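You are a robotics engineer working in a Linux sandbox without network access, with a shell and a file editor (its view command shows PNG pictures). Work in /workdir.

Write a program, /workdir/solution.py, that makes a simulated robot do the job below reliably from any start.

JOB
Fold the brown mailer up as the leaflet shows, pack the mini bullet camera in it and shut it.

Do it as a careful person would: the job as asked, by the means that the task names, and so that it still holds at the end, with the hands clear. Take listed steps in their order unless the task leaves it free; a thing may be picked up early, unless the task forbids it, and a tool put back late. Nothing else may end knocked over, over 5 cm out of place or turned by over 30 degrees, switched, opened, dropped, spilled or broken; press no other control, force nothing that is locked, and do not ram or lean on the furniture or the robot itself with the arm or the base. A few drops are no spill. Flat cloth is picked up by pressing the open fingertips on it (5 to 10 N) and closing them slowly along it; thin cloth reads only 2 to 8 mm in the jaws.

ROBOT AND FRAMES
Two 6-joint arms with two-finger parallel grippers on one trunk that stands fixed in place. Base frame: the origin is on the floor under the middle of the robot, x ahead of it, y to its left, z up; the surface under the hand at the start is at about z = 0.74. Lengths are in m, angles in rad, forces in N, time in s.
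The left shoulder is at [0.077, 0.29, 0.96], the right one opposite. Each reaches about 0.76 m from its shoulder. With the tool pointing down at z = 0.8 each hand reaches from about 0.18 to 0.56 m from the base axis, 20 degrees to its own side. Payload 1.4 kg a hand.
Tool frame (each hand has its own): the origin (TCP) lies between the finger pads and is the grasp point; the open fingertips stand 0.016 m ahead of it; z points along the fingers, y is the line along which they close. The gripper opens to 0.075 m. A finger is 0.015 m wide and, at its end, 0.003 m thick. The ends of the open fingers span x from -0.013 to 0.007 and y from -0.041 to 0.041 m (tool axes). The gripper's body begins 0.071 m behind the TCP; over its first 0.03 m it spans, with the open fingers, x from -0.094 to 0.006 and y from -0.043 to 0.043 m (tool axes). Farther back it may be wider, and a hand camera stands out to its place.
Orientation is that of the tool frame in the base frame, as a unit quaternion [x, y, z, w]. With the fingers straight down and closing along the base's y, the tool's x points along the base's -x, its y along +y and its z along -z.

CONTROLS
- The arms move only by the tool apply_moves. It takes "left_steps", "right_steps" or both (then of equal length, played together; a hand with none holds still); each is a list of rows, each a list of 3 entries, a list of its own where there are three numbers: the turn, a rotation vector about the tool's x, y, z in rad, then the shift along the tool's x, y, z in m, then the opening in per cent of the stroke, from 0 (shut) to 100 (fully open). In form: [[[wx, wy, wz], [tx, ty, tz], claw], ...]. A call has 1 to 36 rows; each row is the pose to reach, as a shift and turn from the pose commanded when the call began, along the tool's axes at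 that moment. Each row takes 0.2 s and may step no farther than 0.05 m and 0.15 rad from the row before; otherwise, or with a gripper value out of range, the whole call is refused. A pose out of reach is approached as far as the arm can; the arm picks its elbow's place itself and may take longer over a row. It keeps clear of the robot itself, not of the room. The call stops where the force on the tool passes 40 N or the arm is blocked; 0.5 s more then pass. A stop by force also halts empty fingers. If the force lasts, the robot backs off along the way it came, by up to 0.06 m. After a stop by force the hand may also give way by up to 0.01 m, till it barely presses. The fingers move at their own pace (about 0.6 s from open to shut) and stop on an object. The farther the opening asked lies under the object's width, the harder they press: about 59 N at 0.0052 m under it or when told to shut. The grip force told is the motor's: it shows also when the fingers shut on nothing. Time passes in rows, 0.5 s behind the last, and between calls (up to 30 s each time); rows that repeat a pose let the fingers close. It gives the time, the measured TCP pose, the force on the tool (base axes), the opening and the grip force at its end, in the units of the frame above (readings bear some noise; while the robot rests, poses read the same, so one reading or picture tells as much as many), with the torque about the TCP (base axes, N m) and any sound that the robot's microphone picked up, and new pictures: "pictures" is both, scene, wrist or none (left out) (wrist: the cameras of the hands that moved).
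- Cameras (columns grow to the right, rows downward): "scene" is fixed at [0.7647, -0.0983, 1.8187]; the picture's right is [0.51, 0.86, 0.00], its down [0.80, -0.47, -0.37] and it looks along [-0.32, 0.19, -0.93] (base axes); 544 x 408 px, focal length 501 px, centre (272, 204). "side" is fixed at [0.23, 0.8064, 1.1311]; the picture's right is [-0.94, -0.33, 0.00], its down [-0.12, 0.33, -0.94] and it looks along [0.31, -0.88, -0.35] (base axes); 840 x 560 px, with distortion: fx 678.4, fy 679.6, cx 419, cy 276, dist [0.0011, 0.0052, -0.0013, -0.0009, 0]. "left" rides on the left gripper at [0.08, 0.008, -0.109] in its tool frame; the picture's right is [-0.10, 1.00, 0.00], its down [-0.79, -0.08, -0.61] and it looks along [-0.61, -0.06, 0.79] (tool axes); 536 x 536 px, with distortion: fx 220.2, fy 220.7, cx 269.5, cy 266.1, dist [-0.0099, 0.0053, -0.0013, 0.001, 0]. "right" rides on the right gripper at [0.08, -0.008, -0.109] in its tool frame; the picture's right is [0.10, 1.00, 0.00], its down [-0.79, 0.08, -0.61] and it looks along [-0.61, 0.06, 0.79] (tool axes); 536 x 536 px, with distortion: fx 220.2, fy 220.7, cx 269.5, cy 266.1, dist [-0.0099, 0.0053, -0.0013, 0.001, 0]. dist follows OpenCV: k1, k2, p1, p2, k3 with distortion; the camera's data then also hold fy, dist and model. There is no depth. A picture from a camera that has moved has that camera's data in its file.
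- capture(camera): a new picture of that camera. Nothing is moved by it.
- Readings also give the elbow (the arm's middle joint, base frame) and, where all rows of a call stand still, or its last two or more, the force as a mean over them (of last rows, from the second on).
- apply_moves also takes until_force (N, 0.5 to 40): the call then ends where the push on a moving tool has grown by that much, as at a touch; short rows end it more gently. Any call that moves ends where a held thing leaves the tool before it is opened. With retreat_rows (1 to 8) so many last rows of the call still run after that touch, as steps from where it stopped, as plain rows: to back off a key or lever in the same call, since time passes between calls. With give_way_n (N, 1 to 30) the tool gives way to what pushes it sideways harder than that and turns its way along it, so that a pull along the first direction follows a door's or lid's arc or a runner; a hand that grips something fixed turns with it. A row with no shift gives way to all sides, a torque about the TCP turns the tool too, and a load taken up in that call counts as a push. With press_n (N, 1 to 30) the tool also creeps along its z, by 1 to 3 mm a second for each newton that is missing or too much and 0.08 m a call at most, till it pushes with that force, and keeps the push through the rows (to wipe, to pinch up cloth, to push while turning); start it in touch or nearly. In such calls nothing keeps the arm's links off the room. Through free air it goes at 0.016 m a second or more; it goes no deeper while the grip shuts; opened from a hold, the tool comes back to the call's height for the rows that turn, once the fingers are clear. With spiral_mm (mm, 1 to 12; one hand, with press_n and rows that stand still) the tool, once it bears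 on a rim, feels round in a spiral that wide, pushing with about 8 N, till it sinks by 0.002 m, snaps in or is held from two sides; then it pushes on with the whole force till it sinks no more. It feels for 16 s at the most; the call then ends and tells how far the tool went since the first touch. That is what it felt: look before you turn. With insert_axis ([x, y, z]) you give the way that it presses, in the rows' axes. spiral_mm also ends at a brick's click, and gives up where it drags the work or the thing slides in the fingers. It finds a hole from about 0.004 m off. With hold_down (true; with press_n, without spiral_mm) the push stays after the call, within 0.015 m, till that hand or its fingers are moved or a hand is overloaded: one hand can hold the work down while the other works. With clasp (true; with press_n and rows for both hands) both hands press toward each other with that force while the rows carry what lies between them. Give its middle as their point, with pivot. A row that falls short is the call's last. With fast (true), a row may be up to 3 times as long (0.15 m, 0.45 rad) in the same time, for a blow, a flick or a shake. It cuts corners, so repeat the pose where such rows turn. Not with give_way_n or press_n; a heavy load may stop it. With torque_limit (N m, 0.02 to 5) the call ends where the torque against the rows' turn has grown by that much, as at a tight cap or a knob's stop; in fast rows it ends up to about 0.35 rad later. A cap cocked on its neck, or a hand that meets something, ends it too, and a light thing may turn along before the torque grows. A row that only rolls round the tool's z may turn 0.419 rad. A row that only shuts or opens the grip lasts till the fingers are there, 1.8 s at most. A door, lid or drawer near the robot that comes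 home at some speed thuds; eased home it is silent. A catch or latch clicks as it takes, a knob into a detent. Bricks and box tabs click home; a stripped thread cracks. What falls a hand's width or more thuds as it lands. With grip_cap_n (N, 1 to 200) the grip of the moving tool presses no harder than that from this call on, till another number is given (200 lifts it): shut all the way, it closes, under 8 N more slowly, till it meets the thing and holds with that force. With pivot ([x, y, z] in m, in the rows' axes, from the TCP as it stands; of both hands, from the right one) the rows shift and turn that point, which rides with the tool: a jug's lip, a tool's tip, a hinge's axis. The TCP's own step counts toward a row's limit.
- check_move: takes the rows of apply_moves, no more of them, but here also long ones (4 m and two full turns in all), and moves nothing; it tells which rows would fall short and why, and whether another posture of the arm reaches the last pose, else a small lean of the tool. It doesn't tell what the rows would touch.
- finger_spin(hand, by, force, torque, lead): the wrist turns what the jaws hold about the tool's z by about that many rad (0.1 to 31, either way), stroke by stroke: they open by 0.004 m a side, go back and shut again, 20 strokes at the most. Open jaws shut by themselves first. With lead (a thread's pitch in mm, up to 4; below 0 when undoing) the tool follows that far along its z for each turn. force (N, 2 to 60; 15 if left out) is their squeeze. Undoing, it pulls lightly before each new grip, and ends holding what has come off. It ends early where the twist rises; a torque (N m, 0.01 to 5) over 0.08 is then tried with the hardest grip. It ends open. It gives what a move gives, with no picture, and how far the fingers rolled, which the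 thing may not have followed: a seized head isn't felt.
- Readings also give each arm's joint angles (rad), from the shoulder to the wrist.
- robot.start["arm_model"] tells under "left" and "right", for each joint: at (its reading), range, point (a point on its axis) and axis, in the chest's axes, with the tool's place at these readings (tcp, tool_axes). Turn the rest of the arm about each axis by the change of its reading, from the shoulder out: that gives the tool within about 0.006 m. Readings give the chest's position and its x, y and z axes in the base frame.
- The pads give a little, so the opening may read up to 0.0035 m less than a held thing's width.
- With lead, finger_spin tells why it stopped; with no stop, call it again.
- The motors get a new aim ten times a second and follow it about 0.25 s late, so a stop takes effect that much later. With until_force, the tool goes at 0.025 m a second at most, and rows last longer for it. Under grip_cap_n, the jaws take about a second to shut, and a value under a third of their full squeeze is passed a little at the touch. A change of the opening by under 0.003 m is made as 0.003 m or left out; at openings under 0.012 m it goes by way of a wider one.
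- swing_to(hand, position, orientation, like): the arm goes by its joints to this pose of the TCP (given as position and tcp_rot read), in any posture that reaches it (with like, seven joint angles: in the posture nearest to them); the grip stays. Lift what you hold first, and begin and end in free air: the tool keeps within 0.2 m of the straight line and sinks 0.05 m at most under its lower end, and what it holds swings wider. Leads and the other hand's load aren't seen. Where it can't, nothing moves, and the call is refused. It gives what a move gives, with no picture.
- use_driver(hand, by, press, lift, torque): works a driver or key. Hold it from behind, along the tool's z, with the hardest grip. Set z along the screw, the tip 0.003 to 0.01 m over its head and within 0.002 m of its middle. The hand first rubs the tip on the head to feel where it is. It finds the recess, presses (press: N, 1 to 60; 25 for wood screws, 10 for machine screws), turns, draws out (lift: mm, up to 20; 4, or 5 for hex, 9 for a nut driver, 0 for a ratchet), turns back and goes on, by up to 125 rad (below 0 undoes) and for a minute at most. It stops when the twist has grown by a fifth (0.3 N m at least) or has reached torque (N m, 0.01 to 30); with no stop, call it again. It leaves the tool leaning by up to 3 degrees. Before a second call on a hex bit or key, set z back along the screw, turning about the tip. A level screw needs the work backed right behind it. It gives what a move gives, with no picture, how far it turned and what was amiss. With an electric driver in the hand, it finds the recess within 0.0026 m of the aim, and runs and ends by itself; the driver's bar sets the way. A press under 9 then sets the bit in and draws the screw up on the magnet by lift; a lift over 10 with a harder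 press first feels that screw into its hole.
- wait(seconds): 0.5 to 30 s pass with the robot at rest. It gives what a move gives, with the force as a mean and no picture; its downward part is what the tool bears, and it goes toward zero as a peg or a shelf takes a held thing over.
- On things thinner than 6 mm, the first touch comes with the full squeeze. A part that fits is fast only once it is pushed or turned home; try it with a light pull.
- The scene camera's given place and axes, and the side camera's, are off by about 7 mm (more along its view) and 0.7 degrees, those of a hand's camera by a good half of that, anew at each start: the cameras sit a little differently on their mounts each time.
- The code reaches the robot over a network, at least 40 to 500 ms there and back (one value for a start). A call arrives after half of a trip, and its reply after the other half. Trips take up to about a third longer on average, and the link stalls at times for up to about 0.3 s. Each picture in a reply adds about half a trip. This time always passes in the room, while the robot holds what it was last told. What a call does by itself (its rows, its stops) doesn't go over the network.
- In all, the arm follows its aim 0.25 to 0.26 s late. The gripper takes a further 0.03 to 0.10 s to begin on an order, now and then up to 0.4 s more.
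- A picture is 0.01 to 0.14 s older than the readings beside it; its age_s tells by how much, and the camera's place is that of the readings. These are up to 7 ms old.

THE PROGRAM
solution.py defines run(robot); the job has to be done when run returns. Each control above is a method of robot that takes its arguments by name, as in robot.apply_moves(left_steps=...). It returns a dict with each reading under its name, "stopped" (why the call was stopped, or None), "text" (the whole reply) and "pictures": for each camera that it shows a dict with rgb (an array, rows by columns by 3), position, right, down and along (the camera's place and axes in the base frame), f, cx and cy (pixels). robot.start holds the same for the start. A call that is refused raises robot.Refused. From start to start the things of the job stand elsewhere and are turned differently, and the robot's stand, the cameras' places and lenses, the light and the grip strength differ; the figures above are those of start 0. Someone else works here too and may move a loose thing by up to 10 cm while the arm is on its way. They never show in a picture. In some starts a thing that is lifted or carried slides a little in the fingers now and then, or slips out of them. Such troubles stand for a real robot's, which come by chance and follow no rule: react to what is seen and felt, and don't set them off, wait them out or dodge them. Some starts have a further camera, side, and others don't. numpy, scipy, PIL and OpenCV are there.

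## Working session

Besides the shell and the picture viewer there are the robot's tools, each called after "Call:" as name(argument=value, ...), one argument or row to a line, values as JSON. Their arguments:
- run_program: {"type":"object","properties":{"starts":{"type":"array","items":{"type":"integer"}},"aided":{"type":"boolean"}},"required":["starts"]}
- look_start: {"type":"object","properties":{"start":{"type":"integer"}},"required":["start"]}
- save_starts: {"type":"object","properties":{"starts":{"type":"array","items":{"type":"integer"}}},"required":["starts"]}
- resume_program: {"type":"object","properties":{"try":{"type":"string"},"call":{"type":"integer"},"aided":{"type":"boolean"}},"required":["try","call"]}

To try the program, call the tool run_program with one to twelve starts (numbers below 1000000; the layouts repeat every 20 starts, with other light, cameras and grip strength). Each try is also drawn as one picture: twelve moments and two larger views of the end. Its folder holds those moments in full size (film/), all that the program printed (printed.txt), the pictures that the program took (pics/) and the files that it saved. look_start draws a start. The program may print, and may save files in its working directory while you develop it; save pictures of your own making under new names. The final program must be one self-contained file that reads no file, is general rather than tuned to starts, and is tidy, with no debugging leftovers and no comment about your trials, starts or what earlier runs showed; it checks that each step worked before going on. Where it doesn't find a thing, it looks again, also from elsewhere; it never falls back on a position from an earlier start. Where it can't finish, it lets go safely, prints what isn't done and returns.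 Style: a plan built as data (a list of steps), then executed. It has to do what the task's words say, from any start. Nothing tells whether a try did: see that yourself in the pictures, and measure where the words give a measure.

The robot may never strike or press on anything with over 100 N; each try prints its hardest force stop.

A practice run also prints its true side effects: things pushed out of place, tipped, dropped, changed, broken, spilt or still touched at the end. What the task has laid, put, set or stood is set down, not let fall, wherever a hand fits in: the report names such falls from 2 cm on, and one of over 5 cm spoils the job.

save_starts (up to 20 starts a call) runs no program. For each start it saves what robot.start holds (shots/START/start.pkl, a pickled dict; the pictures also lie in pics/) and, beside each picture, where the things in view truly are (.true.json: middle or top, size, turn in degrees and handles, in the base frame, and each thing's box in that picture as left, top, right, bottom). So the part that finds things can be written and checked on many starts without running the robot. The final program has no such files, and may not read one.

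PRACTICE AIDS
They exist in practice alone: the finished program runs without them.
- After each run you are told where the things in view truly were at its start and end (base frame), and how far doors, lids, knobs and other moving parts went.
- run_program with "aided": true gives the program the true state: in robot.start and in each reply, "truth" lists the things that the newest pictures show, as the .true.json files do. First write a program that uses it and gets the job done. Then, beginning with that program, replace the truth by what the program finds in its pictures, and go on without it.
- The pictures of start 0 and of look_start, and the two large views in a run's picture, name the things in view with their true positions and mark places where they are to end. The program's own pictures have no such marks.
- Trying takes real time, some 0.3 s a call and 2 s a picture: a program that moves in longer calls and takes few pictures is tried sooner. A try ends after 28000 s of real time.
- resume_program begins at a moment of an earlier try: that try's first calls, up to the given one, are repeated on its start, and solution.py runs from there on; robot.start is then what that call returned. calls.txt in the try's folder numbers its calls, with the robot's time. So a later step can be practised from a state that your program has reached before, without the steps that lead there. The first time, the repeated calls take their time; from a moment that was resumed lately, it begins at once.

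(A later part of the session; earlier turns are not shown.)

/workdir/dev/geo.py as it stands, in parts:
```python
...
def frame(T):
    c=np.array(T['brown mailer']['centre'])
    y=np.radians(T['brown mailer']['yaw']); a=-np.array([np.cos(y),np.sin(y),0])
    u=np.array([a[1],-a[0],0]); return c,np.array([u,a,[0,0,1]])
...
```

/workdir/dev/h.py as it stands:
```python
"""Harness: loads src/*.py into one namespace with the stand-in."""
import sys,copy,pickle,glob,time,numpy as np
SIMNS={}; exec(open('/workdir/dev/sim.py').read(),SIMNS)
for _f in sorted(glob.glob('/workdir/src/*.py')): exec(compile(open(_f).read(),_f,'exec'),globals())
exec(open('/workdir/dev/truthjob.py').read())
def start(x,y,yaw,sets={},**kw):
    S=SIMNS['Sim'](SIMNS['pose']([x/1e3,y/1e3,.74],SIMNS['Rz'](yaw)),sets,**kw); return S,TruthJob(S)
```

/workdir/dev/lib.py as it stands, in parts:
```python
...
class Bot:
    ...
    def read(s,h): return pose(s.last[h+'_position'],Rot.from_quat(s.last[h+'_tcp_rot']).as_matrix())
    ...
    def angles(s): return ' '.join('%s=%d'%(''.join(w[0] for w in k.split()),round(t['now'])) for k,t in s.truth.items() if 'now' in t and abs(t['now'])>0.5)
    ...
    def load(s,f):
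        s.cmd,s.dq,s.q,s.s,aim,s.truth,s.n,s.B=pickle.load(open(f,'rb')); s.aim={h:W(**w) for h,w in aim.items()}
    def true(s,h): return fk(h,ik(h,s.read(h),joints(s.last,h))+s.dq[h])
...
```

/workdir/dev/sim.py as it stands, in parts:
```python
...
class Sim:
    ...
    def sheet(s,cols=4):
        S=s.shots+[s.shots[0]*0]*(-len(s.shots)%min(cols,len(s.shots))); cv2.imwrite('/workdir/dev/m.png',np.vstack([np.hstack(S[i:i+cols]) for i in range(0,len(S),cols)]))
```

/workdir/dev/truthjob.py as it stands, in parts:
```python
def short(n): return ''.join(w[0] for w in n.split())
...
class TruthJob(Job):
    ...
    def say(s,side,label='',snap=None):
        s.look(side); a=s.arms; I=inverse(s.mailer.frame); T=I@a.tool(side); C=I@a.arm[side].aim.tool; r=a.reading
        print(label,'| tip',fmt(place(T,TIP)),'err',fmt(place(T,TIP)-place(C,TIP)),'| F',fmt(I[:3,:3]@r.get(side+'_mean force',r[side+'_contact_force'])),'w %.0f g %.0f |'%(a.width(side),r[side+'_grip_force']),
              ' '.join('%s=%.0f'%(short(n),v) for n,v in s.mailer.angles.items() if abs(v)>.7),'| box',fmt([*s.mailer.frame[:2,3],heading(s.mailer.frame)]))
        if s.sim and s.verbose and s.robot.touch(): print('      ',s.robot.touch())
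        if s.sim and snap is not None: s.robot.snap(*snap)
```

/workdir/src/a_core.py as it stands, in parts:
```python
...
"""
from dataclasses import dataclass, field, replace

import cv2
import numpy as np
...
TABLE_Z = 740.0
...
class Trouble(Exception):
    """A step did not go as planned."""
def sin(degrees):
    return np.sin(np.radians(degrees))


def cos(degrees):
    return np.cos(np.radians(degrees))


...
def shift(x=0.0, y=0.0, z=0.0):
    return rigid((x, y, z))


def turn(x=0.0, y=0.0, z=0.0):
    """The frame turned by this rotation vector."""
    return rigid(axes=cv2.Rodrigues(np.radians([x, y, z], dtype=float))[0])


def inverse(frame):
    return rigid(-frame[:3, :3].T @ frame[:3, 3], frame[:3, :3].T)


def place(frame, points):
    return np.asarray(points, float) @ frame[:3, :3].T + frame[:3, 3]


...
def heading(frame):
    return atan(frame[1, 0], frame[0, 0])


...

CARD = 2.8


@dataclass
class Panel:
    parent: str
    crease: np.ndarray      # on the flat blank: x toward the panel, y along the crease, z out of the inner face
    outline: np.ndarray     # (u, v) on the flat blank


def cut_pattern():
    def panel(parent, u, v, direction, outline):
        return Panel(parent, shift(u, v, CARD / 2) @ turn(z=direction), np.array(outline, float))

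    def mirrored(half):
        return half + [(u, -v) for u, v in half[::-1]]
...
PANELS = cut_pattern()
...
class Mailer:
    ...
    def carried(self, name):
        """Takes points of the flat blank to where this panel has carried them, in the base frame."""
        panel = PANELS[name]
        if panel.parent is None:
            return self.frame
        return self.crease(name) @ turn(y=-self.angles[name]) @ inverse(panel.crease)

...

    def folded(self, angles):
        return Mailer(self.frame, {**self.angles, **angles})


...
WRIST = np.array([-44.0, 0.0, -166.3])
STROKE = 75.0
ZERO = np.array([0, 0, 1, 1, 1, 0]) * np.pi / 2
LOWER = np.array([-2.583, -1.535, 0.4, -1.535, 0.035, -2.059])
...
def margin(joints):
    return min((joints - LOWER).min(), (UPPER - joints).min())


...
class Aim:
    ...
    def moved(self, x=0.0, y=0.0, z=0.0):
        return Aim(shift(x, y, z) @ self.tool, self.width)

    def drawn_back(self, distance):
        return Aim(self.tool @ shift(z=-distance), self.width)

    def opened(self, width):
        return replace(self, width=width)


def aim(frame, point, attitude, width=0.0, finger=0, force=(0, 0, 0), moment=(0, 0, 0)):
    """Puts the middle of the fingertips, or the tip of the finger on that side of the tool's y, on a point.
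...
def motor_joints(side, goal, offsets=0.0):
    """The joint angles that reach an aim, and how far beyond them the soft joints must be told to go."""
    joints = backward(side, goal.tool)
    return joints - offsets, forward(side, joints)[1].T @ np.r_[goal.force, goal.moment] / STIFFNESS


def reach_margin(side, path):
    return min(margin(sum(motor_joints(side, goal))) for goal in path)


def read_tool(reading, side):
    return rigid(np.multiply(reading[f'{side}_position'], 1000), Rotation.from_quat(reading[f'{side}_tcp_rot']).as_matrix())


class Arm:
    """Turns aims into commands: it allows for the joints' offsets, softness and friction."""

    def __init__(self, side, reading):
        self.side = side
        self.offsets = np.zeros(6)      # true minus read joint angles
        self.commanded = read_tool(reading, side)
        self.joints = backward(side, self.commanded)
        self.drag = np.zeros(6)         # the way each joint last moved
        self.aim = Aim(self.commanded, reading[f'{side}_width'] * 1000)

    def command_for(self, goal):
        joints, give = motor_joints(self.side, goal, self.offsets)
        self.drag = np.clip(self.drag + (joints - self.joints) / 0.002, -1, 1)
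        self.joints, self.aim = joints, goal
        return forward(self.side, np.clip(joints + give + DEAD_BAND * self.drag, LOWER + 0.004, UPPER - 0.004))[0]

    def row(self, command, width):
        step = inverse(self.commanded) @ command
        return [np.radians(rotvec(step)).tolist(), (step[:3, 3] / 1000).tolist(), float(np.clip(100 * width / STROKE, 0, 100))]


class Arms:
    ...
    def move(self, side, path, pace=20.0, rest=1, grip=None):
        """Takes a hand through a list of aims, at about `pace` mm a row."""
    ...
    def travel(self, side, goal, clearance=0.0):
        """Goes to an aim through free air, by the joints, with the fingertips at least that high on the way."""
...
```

View /workdir/start0/pics/000_scene.png

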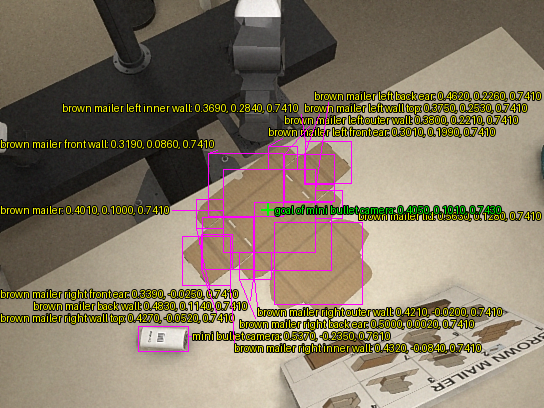

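View /workdir/dev/leaf.png

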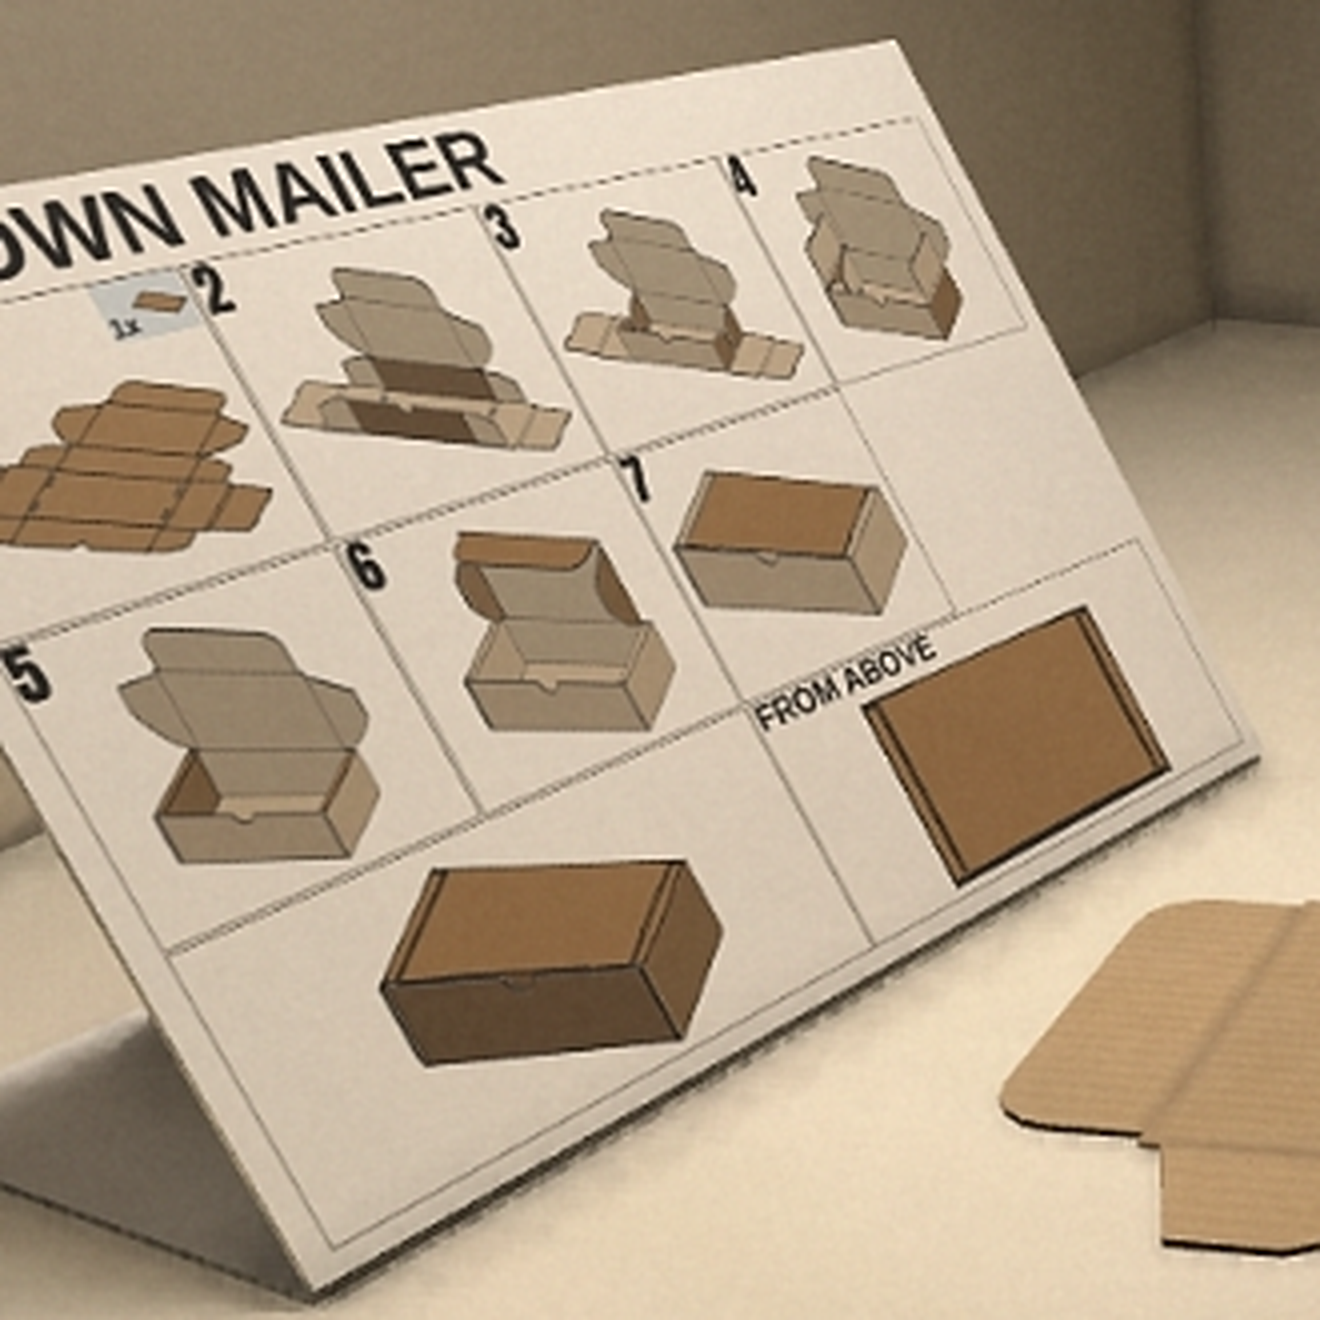

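```bash
cd /workdir; cat > /tmp/lay.py <<'E'
import json,glob,numpy as np,pickle
for s in range(20):
    tr={}
    for f in glob.glob(f'shots/{s}/**/*.true.json',recursive=True):
        j=json.load(open(f)); j=j if isinstance(j,list) else j.get('things',j)
        for t in j: tr[t['name']]=t
    st=pickle.load(open(f'shots/{s}/start.pkl','rb'))
    m=tr['brown mailer']; c=tr.get('mini bullet camera')
    print(s,np.round(np.array(m['centre'][:2])*1000),round(m['yaw']+90),'cam',c and (np.round(np.array(c['centre'][:2])*1000),round(c['yaw'])),[ (n,np.round(np.array(t.get('centre',t.get('top',[0,0]))[:2])*1000)) for n,t in tr.items() if 'mailer' not in n and 'bullet' not in n],list(st['pictures']),np.round(st['chest position'],3))
E
python3 /tmp/lay.py
```

```text
0 [401. 100.] 10 cam (array([ 537., -235.]), 145) [] ['scene', 'right', 'left', 'side'] [-0.   -0.    0.96]
1 [338. 140.] -38 cam (array([ 375., -235.]), -69) [] ['scene', 'right', 'left', 'side'] [ 0.   -0.    0.96]
2 [272. 145.] -11 cam (array([ 378., -123.]), -137) [] ['scene', 'right', 'left', 'side'] [-0.    0.    0.96]
3 [380. 175.] 27 cam (array([ 518., -122.]), 93) [] ['scene', 'right', 'left', 'side'] [-0.    0.    0.96]
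4 [336. 168.] 12 cam (array([ 474., -111.]), 84) [] ['scene', 'right', 'left', 'side'] [-0.    0.    0.96]
5 [297.  50.] -5 cam (array([ 393., -268.]), 108) [] ['scene', 'right', 'left', 'side'] [0.   0.   0.96]
6 [384. 150.] 22 cam (array([ 474., -173.]), -87) [] ['scene', 'right', 'left', 'side'] [0.   0.   0.96]
7 [422. 157.] 32 cam (array([ 467., -106.]), 98) [] ['scene', 'right', 'left', 'side'] [0.   0.   0.96]
8 [282.  57.] -18 cam (array([ 475., -231.]), 125) [] ['scene', 'right', 'left', 'side'] [ 0.   -0.    0.96]
9 [405.  43.] 27 cam (array([ 512., -253.]), 73) [] ['scene', 'right', 'left', 'side'] [ 0.   -0.    0.96]
10 [301. 111.] 16 cam (array([ 366., -136.]), 121) [] ['scene', 'right', 'left', 'side'] [-0.    0.    0.96]
11 [365. 201.] 10 cam (array([477., -78.]), -129) [] ['scene', 'right', 'left', 'side'] [-0.    0.    0.96]
12 [325. 133.] -12 cam (array([ 440., -147.]), -143) [] ['scene', 'right', 'left', 'side'] [ 0.   -0.    0.96]
13 [249. 291.] -17 cam (array([435., -58.]), -66) [] ['scene', 'right', 'left', 'side'] [-0.    0.    0.96]
14 [415.  76.] -34 cam (array([ 545., -183.]), -25) [] ['scene', 'right', 'left', 'side'] [-0.    0.    0.96]
15 [379. 108.] -35 cam (array([ 467., -154.]), -105) [] ['scene', 'right', 'left', 'side'] [-0.   -0.    0.96]
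16 [341. 141.] -12 cam (array([511., -97.]), -53) [] ['scene', 'right', 'left', 'side'] [-0.    0.    0.96]
17 [399. 140.] 35 cam (array([ 576., -187.]), -74) [] ['scene', 'right', 'left', 'side'] [ 0.   -0.    0.96]
18 [321. 131.] 30 cam (array([ 376., -156.]), -177) [] ['scene', 'right', 'left', 'side'] [-0.   -0.    0.96]
19 [349. 166.] 5 cam (array([ 472., -114.]), -95) [] ['scene', 'right', 'left', 'side'] [-0.    0.    0.96]
```

```bash
cd /workdir; cat > /tmp/ortho.py <<'E'
import pickle,numpy as np,cv2
out=[]
for s in range(20):
    p=pickle.load(open(f'shots/{s}/start.pkl','rb'))['pictures']['scene']
    X,Y=np.meshgrid(np.linspace(.9,0,300),np.linspace(.6,-.5,367),indexing='ij')
    P=np.stack([X,Y,0*X+.74],-1)-p['position']
    z=P@p['along']; u=p['cx']+p['f']*(P@p['right'])/z; v=p['cy']+p['f']*(P@p['down'])/z
    im=cv2.remap(np.asarray(p['rgb']),u.astype('f4'),v.astype('f4'),cv2.INTER_LINEAR)
    im=(255*(im/255.)**.8).astype('u1')
    for x in(.2,.4,.6,.8):
        for y in(-.4,-.2,0,.2,.4): cv2.drawMarker(im,(int((.6-y)*333),int((.9-x)*333)),(0,0,255) if y else (255,0,0),0,5)
    cv2.putText(im,str(s),(4,18),0,.6,(255,255,0),2); out.append(im)
cv2.imwrite('dev/m.png',np.vstack([np.hstack(out[i:i+5]) for i in range(0,20,5)])[...,::-1])
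E
python3 /tmp/ortho.py
```

```text
(no output)
```

View /workdir/dev/m.png

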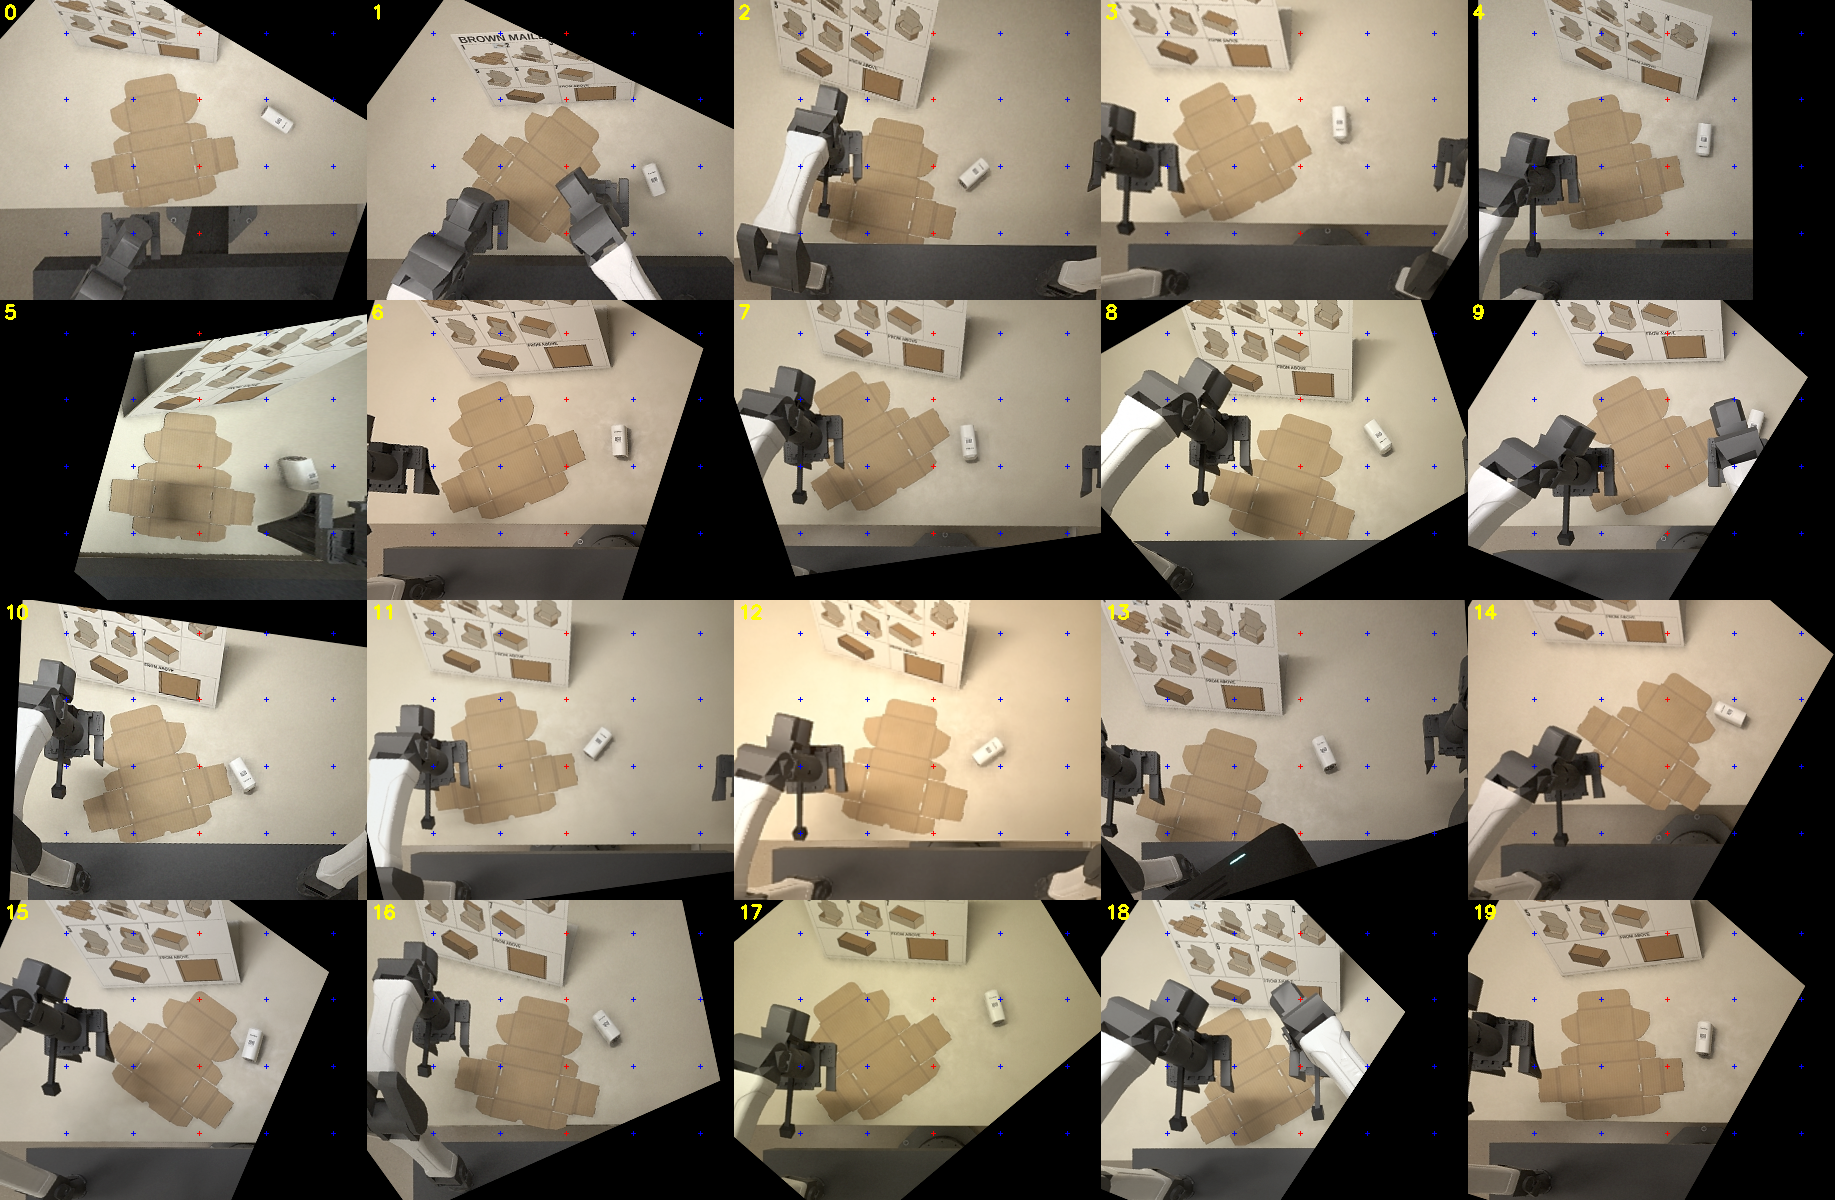

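```bash
cd /workdir
python3 - <<'E'
s=open('src/a_core.py').read()
s=s.replace('''    outline: np.ndarray     # (u, v) on the flat blank

''','''    outline: np.ndarray     # (u, v) on the flat blank

    def __post_init__(self):
        own = place(inverse(self.crease), np.c_[self.outline, np.zeros(len(self.outline))])
        self.length = own[:, 0].max()
        self.stiffness = CREASE_STIFFNESS * np.ptp(own[own[:, 0] < 1, 1])

''')
s=s.replace('''CARD = 2.8
''','''CARD = 2.8
CREASE_STIFFNESS = 0.0385   # N mm per degree and mm of crease
ELASTIC = 17.0              # a crease bent no farther than this springs back fully
KEPT = 0.63                 # the part of any further bend that stays
''')
s=s.replace('''    def folded(self, angles):
        return Mailer(self.frame, {**self.angles, **angles})
''','''    def face(self, name):
        """The crease's frame, turned with its panel."""
        return self.crease(name) @ turn(y=-self.angles[name])

    def folded(self, angles):
        return Mailer(self.frame, {**self.angles, **angles})

    def spring(self, name, angle):
        """The moment that bends a crease from where it rests to this angle."""
        return PANELS[name].stiffness * (angle - max(self.angles[name], KEPT * (angle - ELASTIC)))

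    def corners(self):
        return np.vstack([place(self.carried(name), np.c_[panel.outline, np.full(len(panel.outline), CARD / 2)])
                          for name, panel in PANELS.items()])
''')
open('src/a_core.py','w').write(s)
E
cat > src/d_steps.py <<'E'
# ---------------------------------------------------------------- the hands' ways

FINGER = 3.0        # the thickness of a fingertip


def stance(lean=0.0, tilt=0.0, roll=90.0, azimuth=0.0):
    """The hand leans toward the azimuth and tilts to the right of it; with a roll of +-90 its jaws close along the azimuth."""
    return turn(z=azimuth) @ turn(y=lean) @ turn(x=tilt) @ turn(z=roll)


def steps_between(first, last, step):
    return np.linspace(first, last, int(np.ceil(abs(last - first) / step)) + 1)


def pinch_ways(mailer, name, along, flip, lean, tilt=0.0, press=20.0):
    """Lifts a flap that lies flat: one fingertip stands behind the crease, the other takes the edge, and the hand rolls."""
    crease, length, angle = mailer.crease(name), PANELS[name].length, mailer.angles[name]
    inset = min(STROKE - 7 - length * cos(angle), 30)
    level = -2.2 if length * sin(angle) < 6 else 3

    def pinch(roll, width, push=0.0, lift=0.0):
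        return aim(crease, (-inset, along, CARD / 2 + lift), stance(-roll, tilt, 90 * flip), width, flip, (0, 0, -push))

    depth = length * sin(angle - level) - inset * sin(level)
    rolling = []
    for roll in steps_between(level, lean, 4):
        slope = np.degrees(np.arcsin(min((depth + inset * sin(roll)) / length, 0.9)))
        rolling.append(pinch(roll, length * cos(slope) + inset * cos(roll), press).opened(0))
    return {'above': pinch(level, STROKE, lift=20 + length * sin(angle)),
            'land': [pinch(level, STROKE, lift=6), pinch(level, STROKE, press)],
            'shut': rolling[:1], 'roll': rolling[1:],
            'leave': [pinch(lean / 2, STROKE, 10), pinch(0, STROKE, 4), pinch(0, STROKE, lift=length + 10)]}


@dataclass
class Grip:
    """How a hand holds a panel by its edge: where its fingertips are, and how it is tilted in the panel's plane."""
    side: str
    panel: str
    out: float
    along: float = 0.0
    tilt: float = 0.0
    flip: int = 1

    def on(self, mailer, width=0.0, press=0.0, moment=np.zeros(3)):
        face = mailer.face(self.panel)
        return aim(face, (self.out, self.along, 0), stance(90, self.tilt, 90 * self.flip), width,
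                   force=face[2, :3] * -press, moment=moment @ face[:3, :3])


def push_at(mailer, name, angle, out, along, attitude, steepest=180.0):
    """The shut fingers bear on a flap's outer face: with their tips, or with their side on its edge while it lies flatter than they lean."""
    face, length = mailer.folded({name: angle}).face(name), PANELS[name].length
    crease = mailer.crease(name)
    up, normal = attitude[:3, 2], crease[:3, :3].T @ face[:3, 2]
    moment = max(mailer.spring(name, angle), 0)
    slant = np.clip(angle, None, 180)
    slant = max(slant, 180 - steepest)
    way = np.array([-sin(slant), 0, cos(slant)])
    contact = place(inverse(crease) @ face, (out, along, -CARD / 2))
    lever = out
    if up @ normal > 0:
        contact = place(inverse(crease) @ face, (length, along, -CARD / 2)) - (length - out) * up
        lever = length
    back = np.cross((0, 1, 0), up)
    return aim(crease, contact + FINGER * back / np.linalg.norm(back), attitude, force=way * moment / lever / (way @ normal))


class Job:
    def pinch_up(self, side, name, **how):
        arms, ways = self.arms, pinch_ways(self.mailer, name, **how)
        arms.travel(side, ways['above'], 60)
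        arms.move(side, ways['land'], pace=10)
        self.say(side, 'land')
        arms.move(side, ways['shut'], pace=100, rest=4, grip=7)
        self.say(side, 'shut')
        arms.move(side, ways['roll'], grip=9)
        self.say(side, 'roll')
        arms.move(side, ways['leave'], pace=30)
        self.say(side, 'free')
E
cat > /tmp/t2.py <<'E'
exec(open('/workdir/dev/h.py').read())
S,J=start(401,100,10)
J.pinch_up('left','left back ear',along=5,flip=-1,lean=42)
J.pinch_up('left','left back ear',along=5,flip=-1,lean=42)
for i in range(2): J.pinch_up('left','front wall',along=-45,flip=1,lean=36)
E
time python3 /tmp/t2.py
```

```text
land | tip 75 109 1 err -3 2 0 | F 1 -1 23 w 75 g 0 |  | box 401 100 10
       t>lfA @82 150 0 F-0.1 -0.9 5.9; bw>lfB @83 72 3 F-0.2 0 16.4
shut | tip 76 105 2 err -3 2 0 | F -9 4 22 w 65 g 7 |  | box 401 100 10
       bw>lfB @83 73 3 F-0.2 -6.1 20.5; lbe>lfA @76 138 1 F-0.2 7 -0.1Traceback (most recent call last):
  File "/tmp/t2.py", line 3, in <module>
    J.pinch_up('left','left back ear',along=5,flip=-1,lean=42)
    ~~~~~~~~~~^^^^^^^^^^^^^^^^^^^^^^^^^^^^^^^^^^^^^^^^^^^^^^^^
  File "/workdir/src/d_steps.py", line 77, in pinch_up
    arms.move(side, ways['roll'], grip=9)
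    ~~~~~~~~~^^^^^^^^^^^^^^^^^^^^^^^^^^^^
  File "<string>", line 9, in move
  File "/workdir/src/a_core.py", line 298, in move
    raise Trouble(f'the {side} arm cannot reach')
Trouble: the left arm cannot reach

real	0m1.736s
user	0m1.694s
sys	0m0.095s
```

```bash
cd /workdir; python3 - <<'E'
s=open('src/a_core.py').read()
s=s.replace('''def reach_margin(side, path):
    return min(margin(sum(motor_joints(side, goal))) for goal in path)
''','''def reach_margin(side, path):
    return min(margin(sum(motor_joints(side, goal))) for goal in path)


def room(goal):
    """How far the hand's body and camera keep from the table and from the robot's own stand."""
    x, _, z = place(goal.tool, HAND).T
    return min(z.min() - TABLE_Z, np.maximum(x - STAND_X, z - STAND_Z).min())


def ease(side, path):
    """Above 1 where a way is well within reach and clear, below 0 where it cannot be gone."""
    return min(reach_margin(side, path) / 0.15, min(map(room, path)) / 20)


def easiest(side, make, **choices):
    """Of all ways that `make` lays out, the first that is easy to go, else the easiest."""
    best = (0.0, None, None)
    for values in product(*choices.values()):
        choice = dict(zip(choices, values))
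        ways = make(**choice)
        score = ease(side, [goal for way in ways.values() for goal in way])
        if score > best[0]:
            best = (score, ways, choice)
        if score >= 1:
            break
    if best[1] is None:
        raise Trouble(f'the {side} arm cannot get there')
    return best[1]
''')
s=s.replace('''STROKE = 75.0
''','''HAND = np.array([*product((-94, 6), (-43, 43), (-71, -101)), *product((70, 105), (-22, 22), (-98, -135)),
                 *product((-78, -10), (-34, 34), (-200,))], float)
STAND_X, STAND_Z = 160.0, 892.0
STROKE = 75.0
''')
s=s.replace('from dataclasses import dataclass, field, replace\n','from dataclasses import dataclass, field, replace\nfrom itertools import product\n')
open('src/a_core.py','w').write(s)
s=open('src/d_steps.py').read()
s=s.replace("'above': pinch(level, STROKE, lift=20 + length * sin(angle)),","'above': [pinch(level, STROKE, lift=20 + length * sin(angle))],").replace("ways['above'], 60","*ways['above'], 60")
open('src/d_steps.py','w').write(s)
E
cat >> dev/h.py <<'E'
LAY=[(401,100,10),(338,140,-38),(272,145,-11),(380,175,27),(336,168,12),(297,50,-5),(384,150,22),(422,157,32),(282,57,-18),(405,43,27),(301,111,16),(365,201,10),(325,133,-12),(249,291,-17),(415,76,-34),(379,108,-35),(341,141,-12),(399,140,35),(321,131,30),(349,166,5)]
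def mailer_at(x,y,yaw,ang={}): return Mailer(shift(x,y,TABLE_Z)@turn(z=yaw)).folded(ang)
def flat(w): return [g for v in w.values() for g in v]
def rank(side,make,n=3,**ch):
    R=[]
    for v in product(*ch.values()):
        p=flat(make(**dict(zip(ch,v)))); R.append((round(ease(side,p),1),round(reach_margin(side,p),2),round(min(map(room,p))),v))
    return sorted(R,key=lambda r:-r[0])[:n]
E
cat > /tmp/t3.py <<'E'
exec(open('/workdir/dev/h.py').read())
for i,l in enumerate(LAY):
    m=mailer_at(*l)
    print(i,l,*[ '%s %s'%(short(n),rank('left',lambda **k:pinch_ways(m,n,0,lean=38,**k),1,flip=(1,-1),tilt=(0,-10,10,-20,20))[0][::3]) for n in('left back ear','left front ear','front wall','left inner wall')])
E
python3 /tmp/t3.py | sed 's/np.float64//g'
```

```text
0 (401, 100, 10) lbe ((2.9), (-1, -10)) lfe ((2.5), (-1, 10)) fw ((3.1), (1, 10)) liw ((3.2), (-1, 0))
1 (338, 140, -38) lbe ((3.2), (-1, 0)) lfe ((1.7), (-1, 10)) fw ((2.0), (-1, 10)) liw ((3.2), (-1, 0))
2 (272, 145, -11) lbe ((3.2), (-1, 0)) lfe ((-1.5), (-1, 20)) fw ((-0.5), (-1, 20)) liw ((2.1), (-1, 10))
3 (380, 175, 27) lbe ((3.1), (-1, -10)) lfe ((1.5), (-1, 20)) fw ((3.2), (1, 0)) liw ((2.4), (-1, 10))
4 (336, 168, 12) lbe ((3.2), (-1, 0)) lfe ((0.3), (-1, 20)) fw ((2.6), (1, -10)) liw ((2.4), (-1, 10))
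5 (297, 50, -5) lbe ((3.1), (-1, 0)) lfe ((-0.4), (-1, 20)) fw ((0.2), (1, 20)) liw ((2.6), (-1, 10))
6 (384, 150, 22) lbe ((3.1), (-1, -10)) lfe ((1.7), (-1, 20)) fw ((3.2), (1, 0)) liw ((2.6), (-1, 10))
7 (422, 157, 32) lbe ((2.9), (-1, -20)) lfe ((2.4), (-1, 10)) fw ((3.1), (1, 10)) liw ((3.0), (-1, 0))
8 (282, 57, -18) lbe ((3.2), (-1, 0)) lfe ((-1.0), (-1, 20)) fw ((-0.0), (-1, 20)) liw ((2.6), (-1, 10))
9 (405, 43, 27) lbe ((2.1), (-1, -20)) lfe ((1.7), (-1, 10)) fw ((3.1), (1, 10)) liw ((2.7), (-1, 0))
10 (301, 111, 16) lbe ((3.2), (-1, 0)) lfe ((-0.4), (-1, 20)) fw ((1.0), (1, -20)) liw ((1.2), (-1, 20))
11 (365, 201, 10) lbe ((3.2), (-1, 0)) lfe ((1.7), (-1, 20)) fw ((3.2), (1, 0)) liw ((3.2), (-1, 0))
12 (325, 133, -12) lbe ((3.2), (-1, 0)) lfe ((1.0), (-1, 20)) fw ((2.0), (-1, 10)) liw ((3.2), (-1, 0))
13 (249, 291, -17) lbe ((3.1), (-1, 0)) lfe ((-1.5), (-1, 20)) fw ((-1.3), (-1, 20)) liw ((1.8), (-1, 20))
14 (415, 76, -34) lbe ((2.9), (-1, -20)) lfe ((3.2), (-1, 0)) fw ((1.1), (1, -20)) liw ((3.1), (-1, -10))
15 (379, 108, -35) lbe ((3.1), (-1, -10)) lfe ((2.7), (-1, 0)) fw ((2.5), (1, -10)) liw ((3.2), (-1, 0))
16 (341, 141, -12) lbe ((3.2), (-1, 0)) lfe ((1.7), (-1, 20)) fw ((2.5), (-1, 10)) liw ((3.2), (-1, 0))
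17 (399, 140, 35) lbe ((3.0), (-1, -10)) lfe ((1.7), (-1, 20)) fw ((3.2), (1, 0)) liw ((2.4), (-1, 10))
18 (321, 131, 30) lbe ((3.2), (-1, 0)) lfe ((-0.4), (-1, 20)) fw ((1.8), (1, -20)) liw ((0.1), (-1, 20))
19 (349, 166, 5) lbe ((3.2), (-1, 0)) lfe ((1.6), (-1, 20)) fw ((3.0), (1, 0)) liw ((3.2), (-1, 0))
```

```bash
cd /workdir; python3 - <<'E'
s=open('src/d_steps.py').read()
s=s[:s.index('class Job:')]
s+='''def carry_states(mailer, x, y, yaw, limit=np.inf):
    """The mailer on its way to another place, never farther out than `limit`."""
    first, states = np.r_[mailer.frame[:2, 3], heading(mailer.frame)], []
    way = np.array([x, y, yaw]) - first
    for part in steps_between(0, 1, 1 / max(np.abs(way / (30, 30, 8)).max(), 1)):
        x, y, yaw = first + part * way
        state = Mailer(shift(x, y, TABLE_Z) @ turn(z=yaw), mailer.angles)
        states.append(Mailer(shift(x=min(0, limit - state.corners()[:, 0].max())) @ state.frame, mailer.angles))
    return states


class Job:
    def pinch_up(self, side, name, along, lean=38):
        arms = self.arms
        ways = easiest(side, partial(pinch_ways, self.mailer, name, along, lean=lean), tilt=(0, -10, 10, -20, 20), flip=(-1, 1))
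        arms.travel(side, *ways['above'], 60)
        arms.move(side, ways['land'], pace=10)
        self.say(side, 'land')
        arms.move(side, ways['shut'], pace=100, rest=4, grip=7)
        self.say(side, 'shut')
        arms.move(side, ways['roll'], grip=9)
        self.say(side, 'roll')
        arms.move(side, ways['leave'], pace=30)
        self.say(side, 'free')

    def drag_ways(self, station, limit, tilt, flip=-1):
        name = 'left back ear'
        grip = Grip('left', name, 25, 6, tilt, flip)
        taken = self.mailer.folded({name: max(45, self.mailer.angles[name])})
        open_hand = grip.on(taken, 40)
        outward = taken.crease(name)[:3, 0] * 35
        states = carry_states(taken, *station, limit)
        bends = np.linspace(taken.angles[name], 85, len(states))
        carried = [grip.on(state.folded({name: bend}), press=3) for state, bend in zip(states, bends)]
        return {'above': [open_hand.moved(*outward + (0, 0, 45))], 'reach': [open_hand.moved(*outward), open_hand],
                'shut': [grip.on(taken, press=1)], 'carry': carried}

    def drag(self, station):
        arms, side = self.arms, 'left'
        limit = self.mailer.corners()[:, 0].max() + 5
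        ways = easiest(side, partial(self.drag_ways, station, limit), tilt=(0, -10, 10, -20, 20, -30, 30), flip=(-1, 1))
        arms.travel(side, *ways['above'], 60)
        arms.move(side, ways['reach'], pace=12)
        self.say(side, 'reach', (0, 10, (84, 110, 30), .2))
        arms.move(side, ways['shut'], pace=100, rest=3, grip=200)
        self.say(side, 'shut', (0, 10, (84, 110, 30), .2))
        arms.move(side, ways['carry'])
        self.say(side, 'carried', (200, 25))
'''
open('src/d_steps.py','w').write(s)
s=open('src/a_core.py').read()
s=s.replace('from itertools import product\n','from functools import partial\nfrom itertools import product\n')
open('src/a_core.py','w').write(s)
E
cat > /tmp/t2.py <<'E'
exec(open('/workdir/dev/h.py').read())
S,J=start(401,100,10)
J.pinch_up('left','left back ear',6)
J.drag((385,30,72))
S.sheet()
for i,l in enumerate(LAY):
    J.mailer=m=mailer_at(*l,{'left back ear':25}); lim=m.corners()[:,0].max()+5
    print(i,l,round(lim),rank('left',partial(J.drag_ways,(np.clip(l[0]+40,320,385),30,72),lim),2,tilt=(0,-10,10,-20,20,-30,30),flip=(-1,1)))
E
time python3 /tmp/t2.py | sed 's/np.float64//g'
```

```text
land | tip 74 111 3 err -4 3 1 | F 0 0 24 w 75 g 0 |  | box 401 100 10
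       bw>lfB @67 73 3 F0 0 21.7
shut | tip 74 106 3 err -4 2 1 | F -6 4 23 w 64 g 7 |  | box 401 100 10
       bw>lfB @67 74 3 F0.1 -6.4 21.5; lbe>lfA @67 138 1 F0.1 6.8 -0.1
roll | tip 74 108 20 err -4 9 -2 | F -6 7 20 w 44 g 9 | lbe=43 | box 402 95 10
       bw>lfB @67 89 3 F-1.1 -2.6 5.6; lbe>lfA @79 124 35 F2.6 12.4 9.7; lbe>lfB @67 92 5 F-0.5 -9.3 5.5
free | tip 81 113 66 err 4 1 5 | F -1 0 -1 w 75 g 0 | lbe=17 | box 401 95 10
reach | tip 76 111 19 err 0 0 0 | F 8 2 -2 w 40 g 0 | lbe=19 | box 402 92 9
       lbe>lfA @69 136 16 F-0.1 0.2 0
shut | tip 77 107 20 err 1 -1 1 | F 1 0 0 w -2 g 50 | bw=-2 l=2 lbe=45 | box 397 98 7
       lbe>lfA @82 124 34 F-1.9 51.9 0; lbe>lfB @84 107 18 F2.3 -71.4 5.9
carried | tip 76 90 22 err 4 4 -4 | F 1 4 3 w -2 g 41 | bw=-2 l=2 lbe=83 low=-1 rbe=3 row=2 rwt=1 riw=1 rlw=3 | box 381 37 72
       lbe>lfA @97 97 47 F1.4 8 6; lbe>lfB @83 91 8 F-1.7 -15.6 -4.9
0 (401, 100, 10) 680 [((2.4), (0.36), 50, (0, -1)), ((1.9), (0.38), 38, (10, -1))]
1 (338, 140, -38) 594 [((0.7), (0.1), 28, (-20, -1)), ((-0.2), (-0.04), 20, (-30, -1))]
2 (272, 145, -11) 551 [((1.2), (0.18), 25, (10, -1)), ((0.4), (0.24), 8, (0, -1))]
3 (380, 175, 27) 651 [((2.4), (0.36), 50, (0, -1)), ((1.9), (0.47), 38, (10, -1))]
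4 (336, 168, 12) 615 [((2.3), (0.35), 50, (0, -1)), ((1.9), (0.37), 38, (10, -1))]
5 (297, 50, -5) 574 [((1.9), (0.4), 38, (10, -1)), ((1.2), (0.28), 23, (0, -1))]
6 (384, 150, 22) 659 [((2.4), (0.36), 50, (0, -1)), ((1.9), (0.47), 38, (10, -1))]
7 (422, 157, 32) 687 [((2.4), (0.36), 50, (0, -1)), ((1.9), (0.47), 38, (10, -1))]
8 (282, 57, -18) 560 [((1.1), (0.17), 29, (10, -1)), ((0.7), (0.24), 14, (0, -1))]
9 (405, 43, 27) 676 [((2.4), (0.36), 50, (0, -1)), ((1.9), (0.47), 38, (10, -1))]
10 (301, 111, 16) 580 [((1.3), (0.41), 27, (10, -1)), ((1.2), (0.44), 24, (20, -1))]
11 (365, 201, 10) 644 [((2.4), (0.36), 50, (0, -1)), ((1.6), (0.25), 48, (-10, -1))]
12 (325, 133, -12) 604 [((1.8), (0.27), 50, (0, -1)), ((1.4), (0.21), 42, (-10, -1))]
13 (249, 291, -17) 527 [((-0.3), (-0.03), -5, (0, -1)), ((-1.0), (0.07), -19, (-10, -1))]
14 (415, 76, -34) 677 [((-0.1), (-0.02), 36, (-30, -1)), ((-1.1), (-0.16), 48, (-10, -1))]
15 (379, 108, -35) 640 [((0.0), (0.01), 45, (-20, -1)), ((-0.1), (-0.02), 36, (-30, -1))]
16 (341, 141, -12) 620 [((1.6), (0.24), 48, (-10, -1)), ((1.3), (0.19), 50, (0, -1))]
17 (399, 140, 35) 660 [((2.4), (0.36), 50, (0, -1)), ((1.9), (0.47), 38, (10, -1))]
18 (321, 131, 30) 589 [((1.2), (0.55), 24, (20, -1)), ((1.1), (0.44), 21, (10, -1))]
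19 (349, 166, 5) 626 [((2.4), (0.36), 50, (0, -1)), ((1.6), (0.25), 48, (-10, -1))]
real	0m9.665s
user	0m9.773s
sys	0m0.068s
```

```bash
cd /workdir; python3 - <<'E'
s=open('src/d_steps.py').read()
a=s.index('def push_at('); b=s.index('def carry_states')
s=s[:a]+'''def push_at(mailer, name, angle, out, along, attitude, downward=False):
    """The shut fingers bear on a flap's outer face: with their tips, or with their side on its edge while it lies flatter than they lean.

    Pushed `downward`, the mailer stays put without being held.
    """
    up, radial, normal = attitude[:3, 2], np.array([cos(angle), 0, sin(angle)]), np.array([-sin(angle), 0, cos(angle)])
    lever = PANELS[name].length if up @ normal > 0 else out
    contact = lever * radial - CARD / 2 * normal - (lever - out) * up + (0, along, 0)
    slant = max(angle, 162) if downward else angle
    way, back = np.array([-sin(slant), 0, cos(slant)]), np.cross((0, 1, 0), up)
    force = way * max(mailer.spring(name, angle), 0) / lever / (way @ normal)
    return aim(mailer.crease(name), contact + FINGER * back / np.linalg.norm(back), attitude, force=force)


def hold_ways(mailer, u, v, lean, tilt, azimuth, flip, press=20.0):
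    def at(lift, push=0.0):
        return aim(mailer.frame, (u, v, CARD + lift), stance(lean, tilt, 90 * flip, azimuth), force=(0, 0, -push))

    return {'above': [at(0).drawn_back(90)], 'land': [at(0).drawn_back(8), at(0, press)], 'leave': [at(0), at(0).drawn_back(130)]}


def raise_ways(mailer, tilt, flip, angle):
    name = 'left back ear'
    grip = Grip('left', name, 24, 4, tilt, flip)
    taken = mailer.folded({name: angle})
    axis = -mailer.crease('back wall')[:3, 1]
    raised = [grip.on(taken.folded({'back wall': wall}), press=5, moment=axis * mailer.spring('back wall', wall))
              for wall in steps_between(mailer.angles['back wall'], 92, 8)]
    eased = taken.folded({'back wall': 52})
    return {'above': [grip.on(taken, 40).drawn_back(60)], 'reach': [grip.on(taken, 40)], 'shut': raised[:1], 'carry': raised[1:],
            'ease': [grip.on(taken.folded({'back wall': 72}), press=3), grip.on(eased, press=1)],
            'open': [grip.on(eased, 50)], 'leave': [grip.on(eased, 50).drawn_back(70)]}


def wall_ways(mailer, name, along, tilt, flip, leans):
    """Pushes a wall up and over till it lies on the floor; `leans` pairs its angles with the hand's leans."""
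    def at(angle):
        return push_at(mailer, name, angle, 46, along, stance(np.interp(angle, *zip(*leans)), tilt, 90 * flip), angle > 120)

    angle, outward = mailer.angles[name], mailer.crease(name)[:3, 0]
    first = at(angle)
    if name == 'back wall':
        near = first.drawn_back(140)
        enter = [near.moved(z=110), near, first.drawn_back(10)]
    else:
        enter = [first.moved(*30 * outward + (0, 0, 60)), first.moved(*30 * outward), first.moved(*6 * outward)]
    last = at(105).moved(*30 * outward)
    return {'above': enter[:1], 'reach': enter[1:], 'sweep': [at(a) for a in steps_between(angle, 130, 7)],
            'flatten': [at(a) for a in steps_between(137, 176, 7)],
            'leave': [at(a) for a in (150, 130)] + [at(110).moved(), last, last.moved(z=60)]}


'''+s[b:]
s=s.replace("rest=4, grip=7)","rest=4, grip=5)").replace("ways['roll'], grip=9)","ways['roll'], grip=4)").replace("tilt=0.0, press=20.0):\n    \"\"\"Lifts","tilt=0.0, press=22.0):\n    \"\"\"Lifts")
s=s.replace('''    def drag_ways(self, station, limit, tilt, flip=-1):
        name = 'left back ear'
        grip = Grip('left', name, 25, 6, tilt, flip)
        taken = self.mailer.folded({name: max(45, self.mailer.angles[name])})''','''    def drag_ways(self, station, limit, angle, tilt, flip=-1):
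        name = 'left back ear'
        grip = Grip('left', name, (4 + 20 * cos(angle)) / sin(angle), 6, tilt, flip)
        taken = self.mailer.folded({name: angle})''')
s=s.replace("'carry': carried}","'carry': carried,\n                'open': [grip.on(states[-1].folded({name: 65}), 50)], 'leave': [grip.on(states[-1].folded({name: 65}), 50).drawn_back(70)]}")
s=s.replace("limit), tilt=(0,","limit), angle=(45, 55), tilt=(0,")
s+='''        arms.move(side, ways['open'] + ways['leave'])
        self.say(side, 'free')

    def raise_back(self):
        arms, side = self.arms, 'left'
        ways = easiest(side, partial(raise_ways, self.mailer), angle=(70,), tilt=(45, 35), flip=(-1, 1))
        arms.travel(side, *ways['above'], 70)
        arms.move(side, ways['reach'], pace=12)
        arms.move(side, ways['shut'], pace=100, rest=3, grip=200)
        self.say(side, 'shut', (90, 10, (84, 110, 50), .35))
        arms.move(side, ways['carry'])
        self.say(side, 'raised', (90, 10, (84, 110, 50), .35))
        arms.move(side, ways['ease'] + ways['open'] + ways['leave'])
        self.say(side, 'free')
'''
open('src/d_steps.py','w').write(s)
E
cat > /tmp/t3.py <<'E'
exec(open('/workdir/dev/h.py').read())
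for x in(310,385):
  for y in (0,60):
    for yaw in(60,75,90):
        m=mailer_at(x,y,yaw,{'left back ear':43,'front wall':18}); m2=m.folded({'back wall':46})
        f=lambda r:'%s %s'%(r[0][0],r[0][3])
        print(x,y,yaw,'pinch',f(rank('left',partial(pinch_ways,m,'front wall',-40,lean=38),tilt=(0,-10,10,-20,20),flip=(-1,1))),
          '| raise',f(rank('left',partial(raise_ways,m),angle=(60,75,90),tilt=(55,45,35),flip=(-1,1))),
          '| sweep',f(rank('left',partial(wall_ways,m2,'back wall',0,leans=[(46,68),(100,20)]),tilt=(0,-15,15),flip=(-1,1))),
          '| hold',f(rank('right',partial(hold_ways,m,-30,0,40,azimuth=180),tilt=(0,-15,15),flip=(-1,1))))
E
python3 /tmp/t3.py | sed 's/np.float64//g'
```

```text
310 0 60 pinch 0.5 (-20, 1) | raise -1.1 (90, 55, 1) | sweep -1.7 (-15, -1) | hold 0.5 (-15, 1)
310 0 75 pinch 0.5 (-20, 1) | raise -0.4 (90, 55, 1) | sweep 1.0 (-15, -1) | hold 1.1 (-15, 1)
310 0 90 pinch 1.2 (-10, 1) | raise 0.2 (90, 55, 1) | sweep 1.1 (0, -1) | hold 2.1 (0, 1)
310 60 60 pinch 0.6 (-20, 1) | raise -1.0 (90, 55, -1) | sweep -3.0 (-15, -1) | hold 0.8 (-15, -1)
310 60 75 pinch 1.3 (-20, 1) | raise -0.8 (90, 45, 1) | sweep -0.7 (-15, -1) | hold 1.1 (-15, 1)
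310 60 90 pinch 1.8 (-20, 1) | raise 0.8 (90, 45, 1) | sweep -0.6 (0, -1) | hold 2.1 (0, 1)
385 0 60 pinch 2.4 (0, 1) | raise 0.5 (75, 45, -1) | sweep -4.8 (-15, -1) | hold 1.5 (0, 1)
385 0 75 pinch 2.5 (0, 1) | raise 0.4 (90, 45, 1) | sweep 0.8 (-15, -1) | hold 2.1 (0, 1)
385 0 90 pinch 2.7 (10, 1) | raise -0.1 (75, 55, 1) | sweep 1.1 (-15, -1) | hold 2.1 (0, 1)
385 60 60 pinch 2.4 (0, 1) | raise 0.5 (75, 45, -1) | sweep -5.6 (-15, -1) | hold 1.7 (0, -1)
385 60 75 pinch 2.8 (0, 1) | raise 0.9 (90, 45, 1) | sweep -1.3 (-15, -1) | hold 2.1 (0, 1)
385 60 90 pinch 3.2 (0, 1) | raise 0.9 (75, 45, 1) | sweep 1.1 (-15, -1) | hold 2.1 (0, 1)
```

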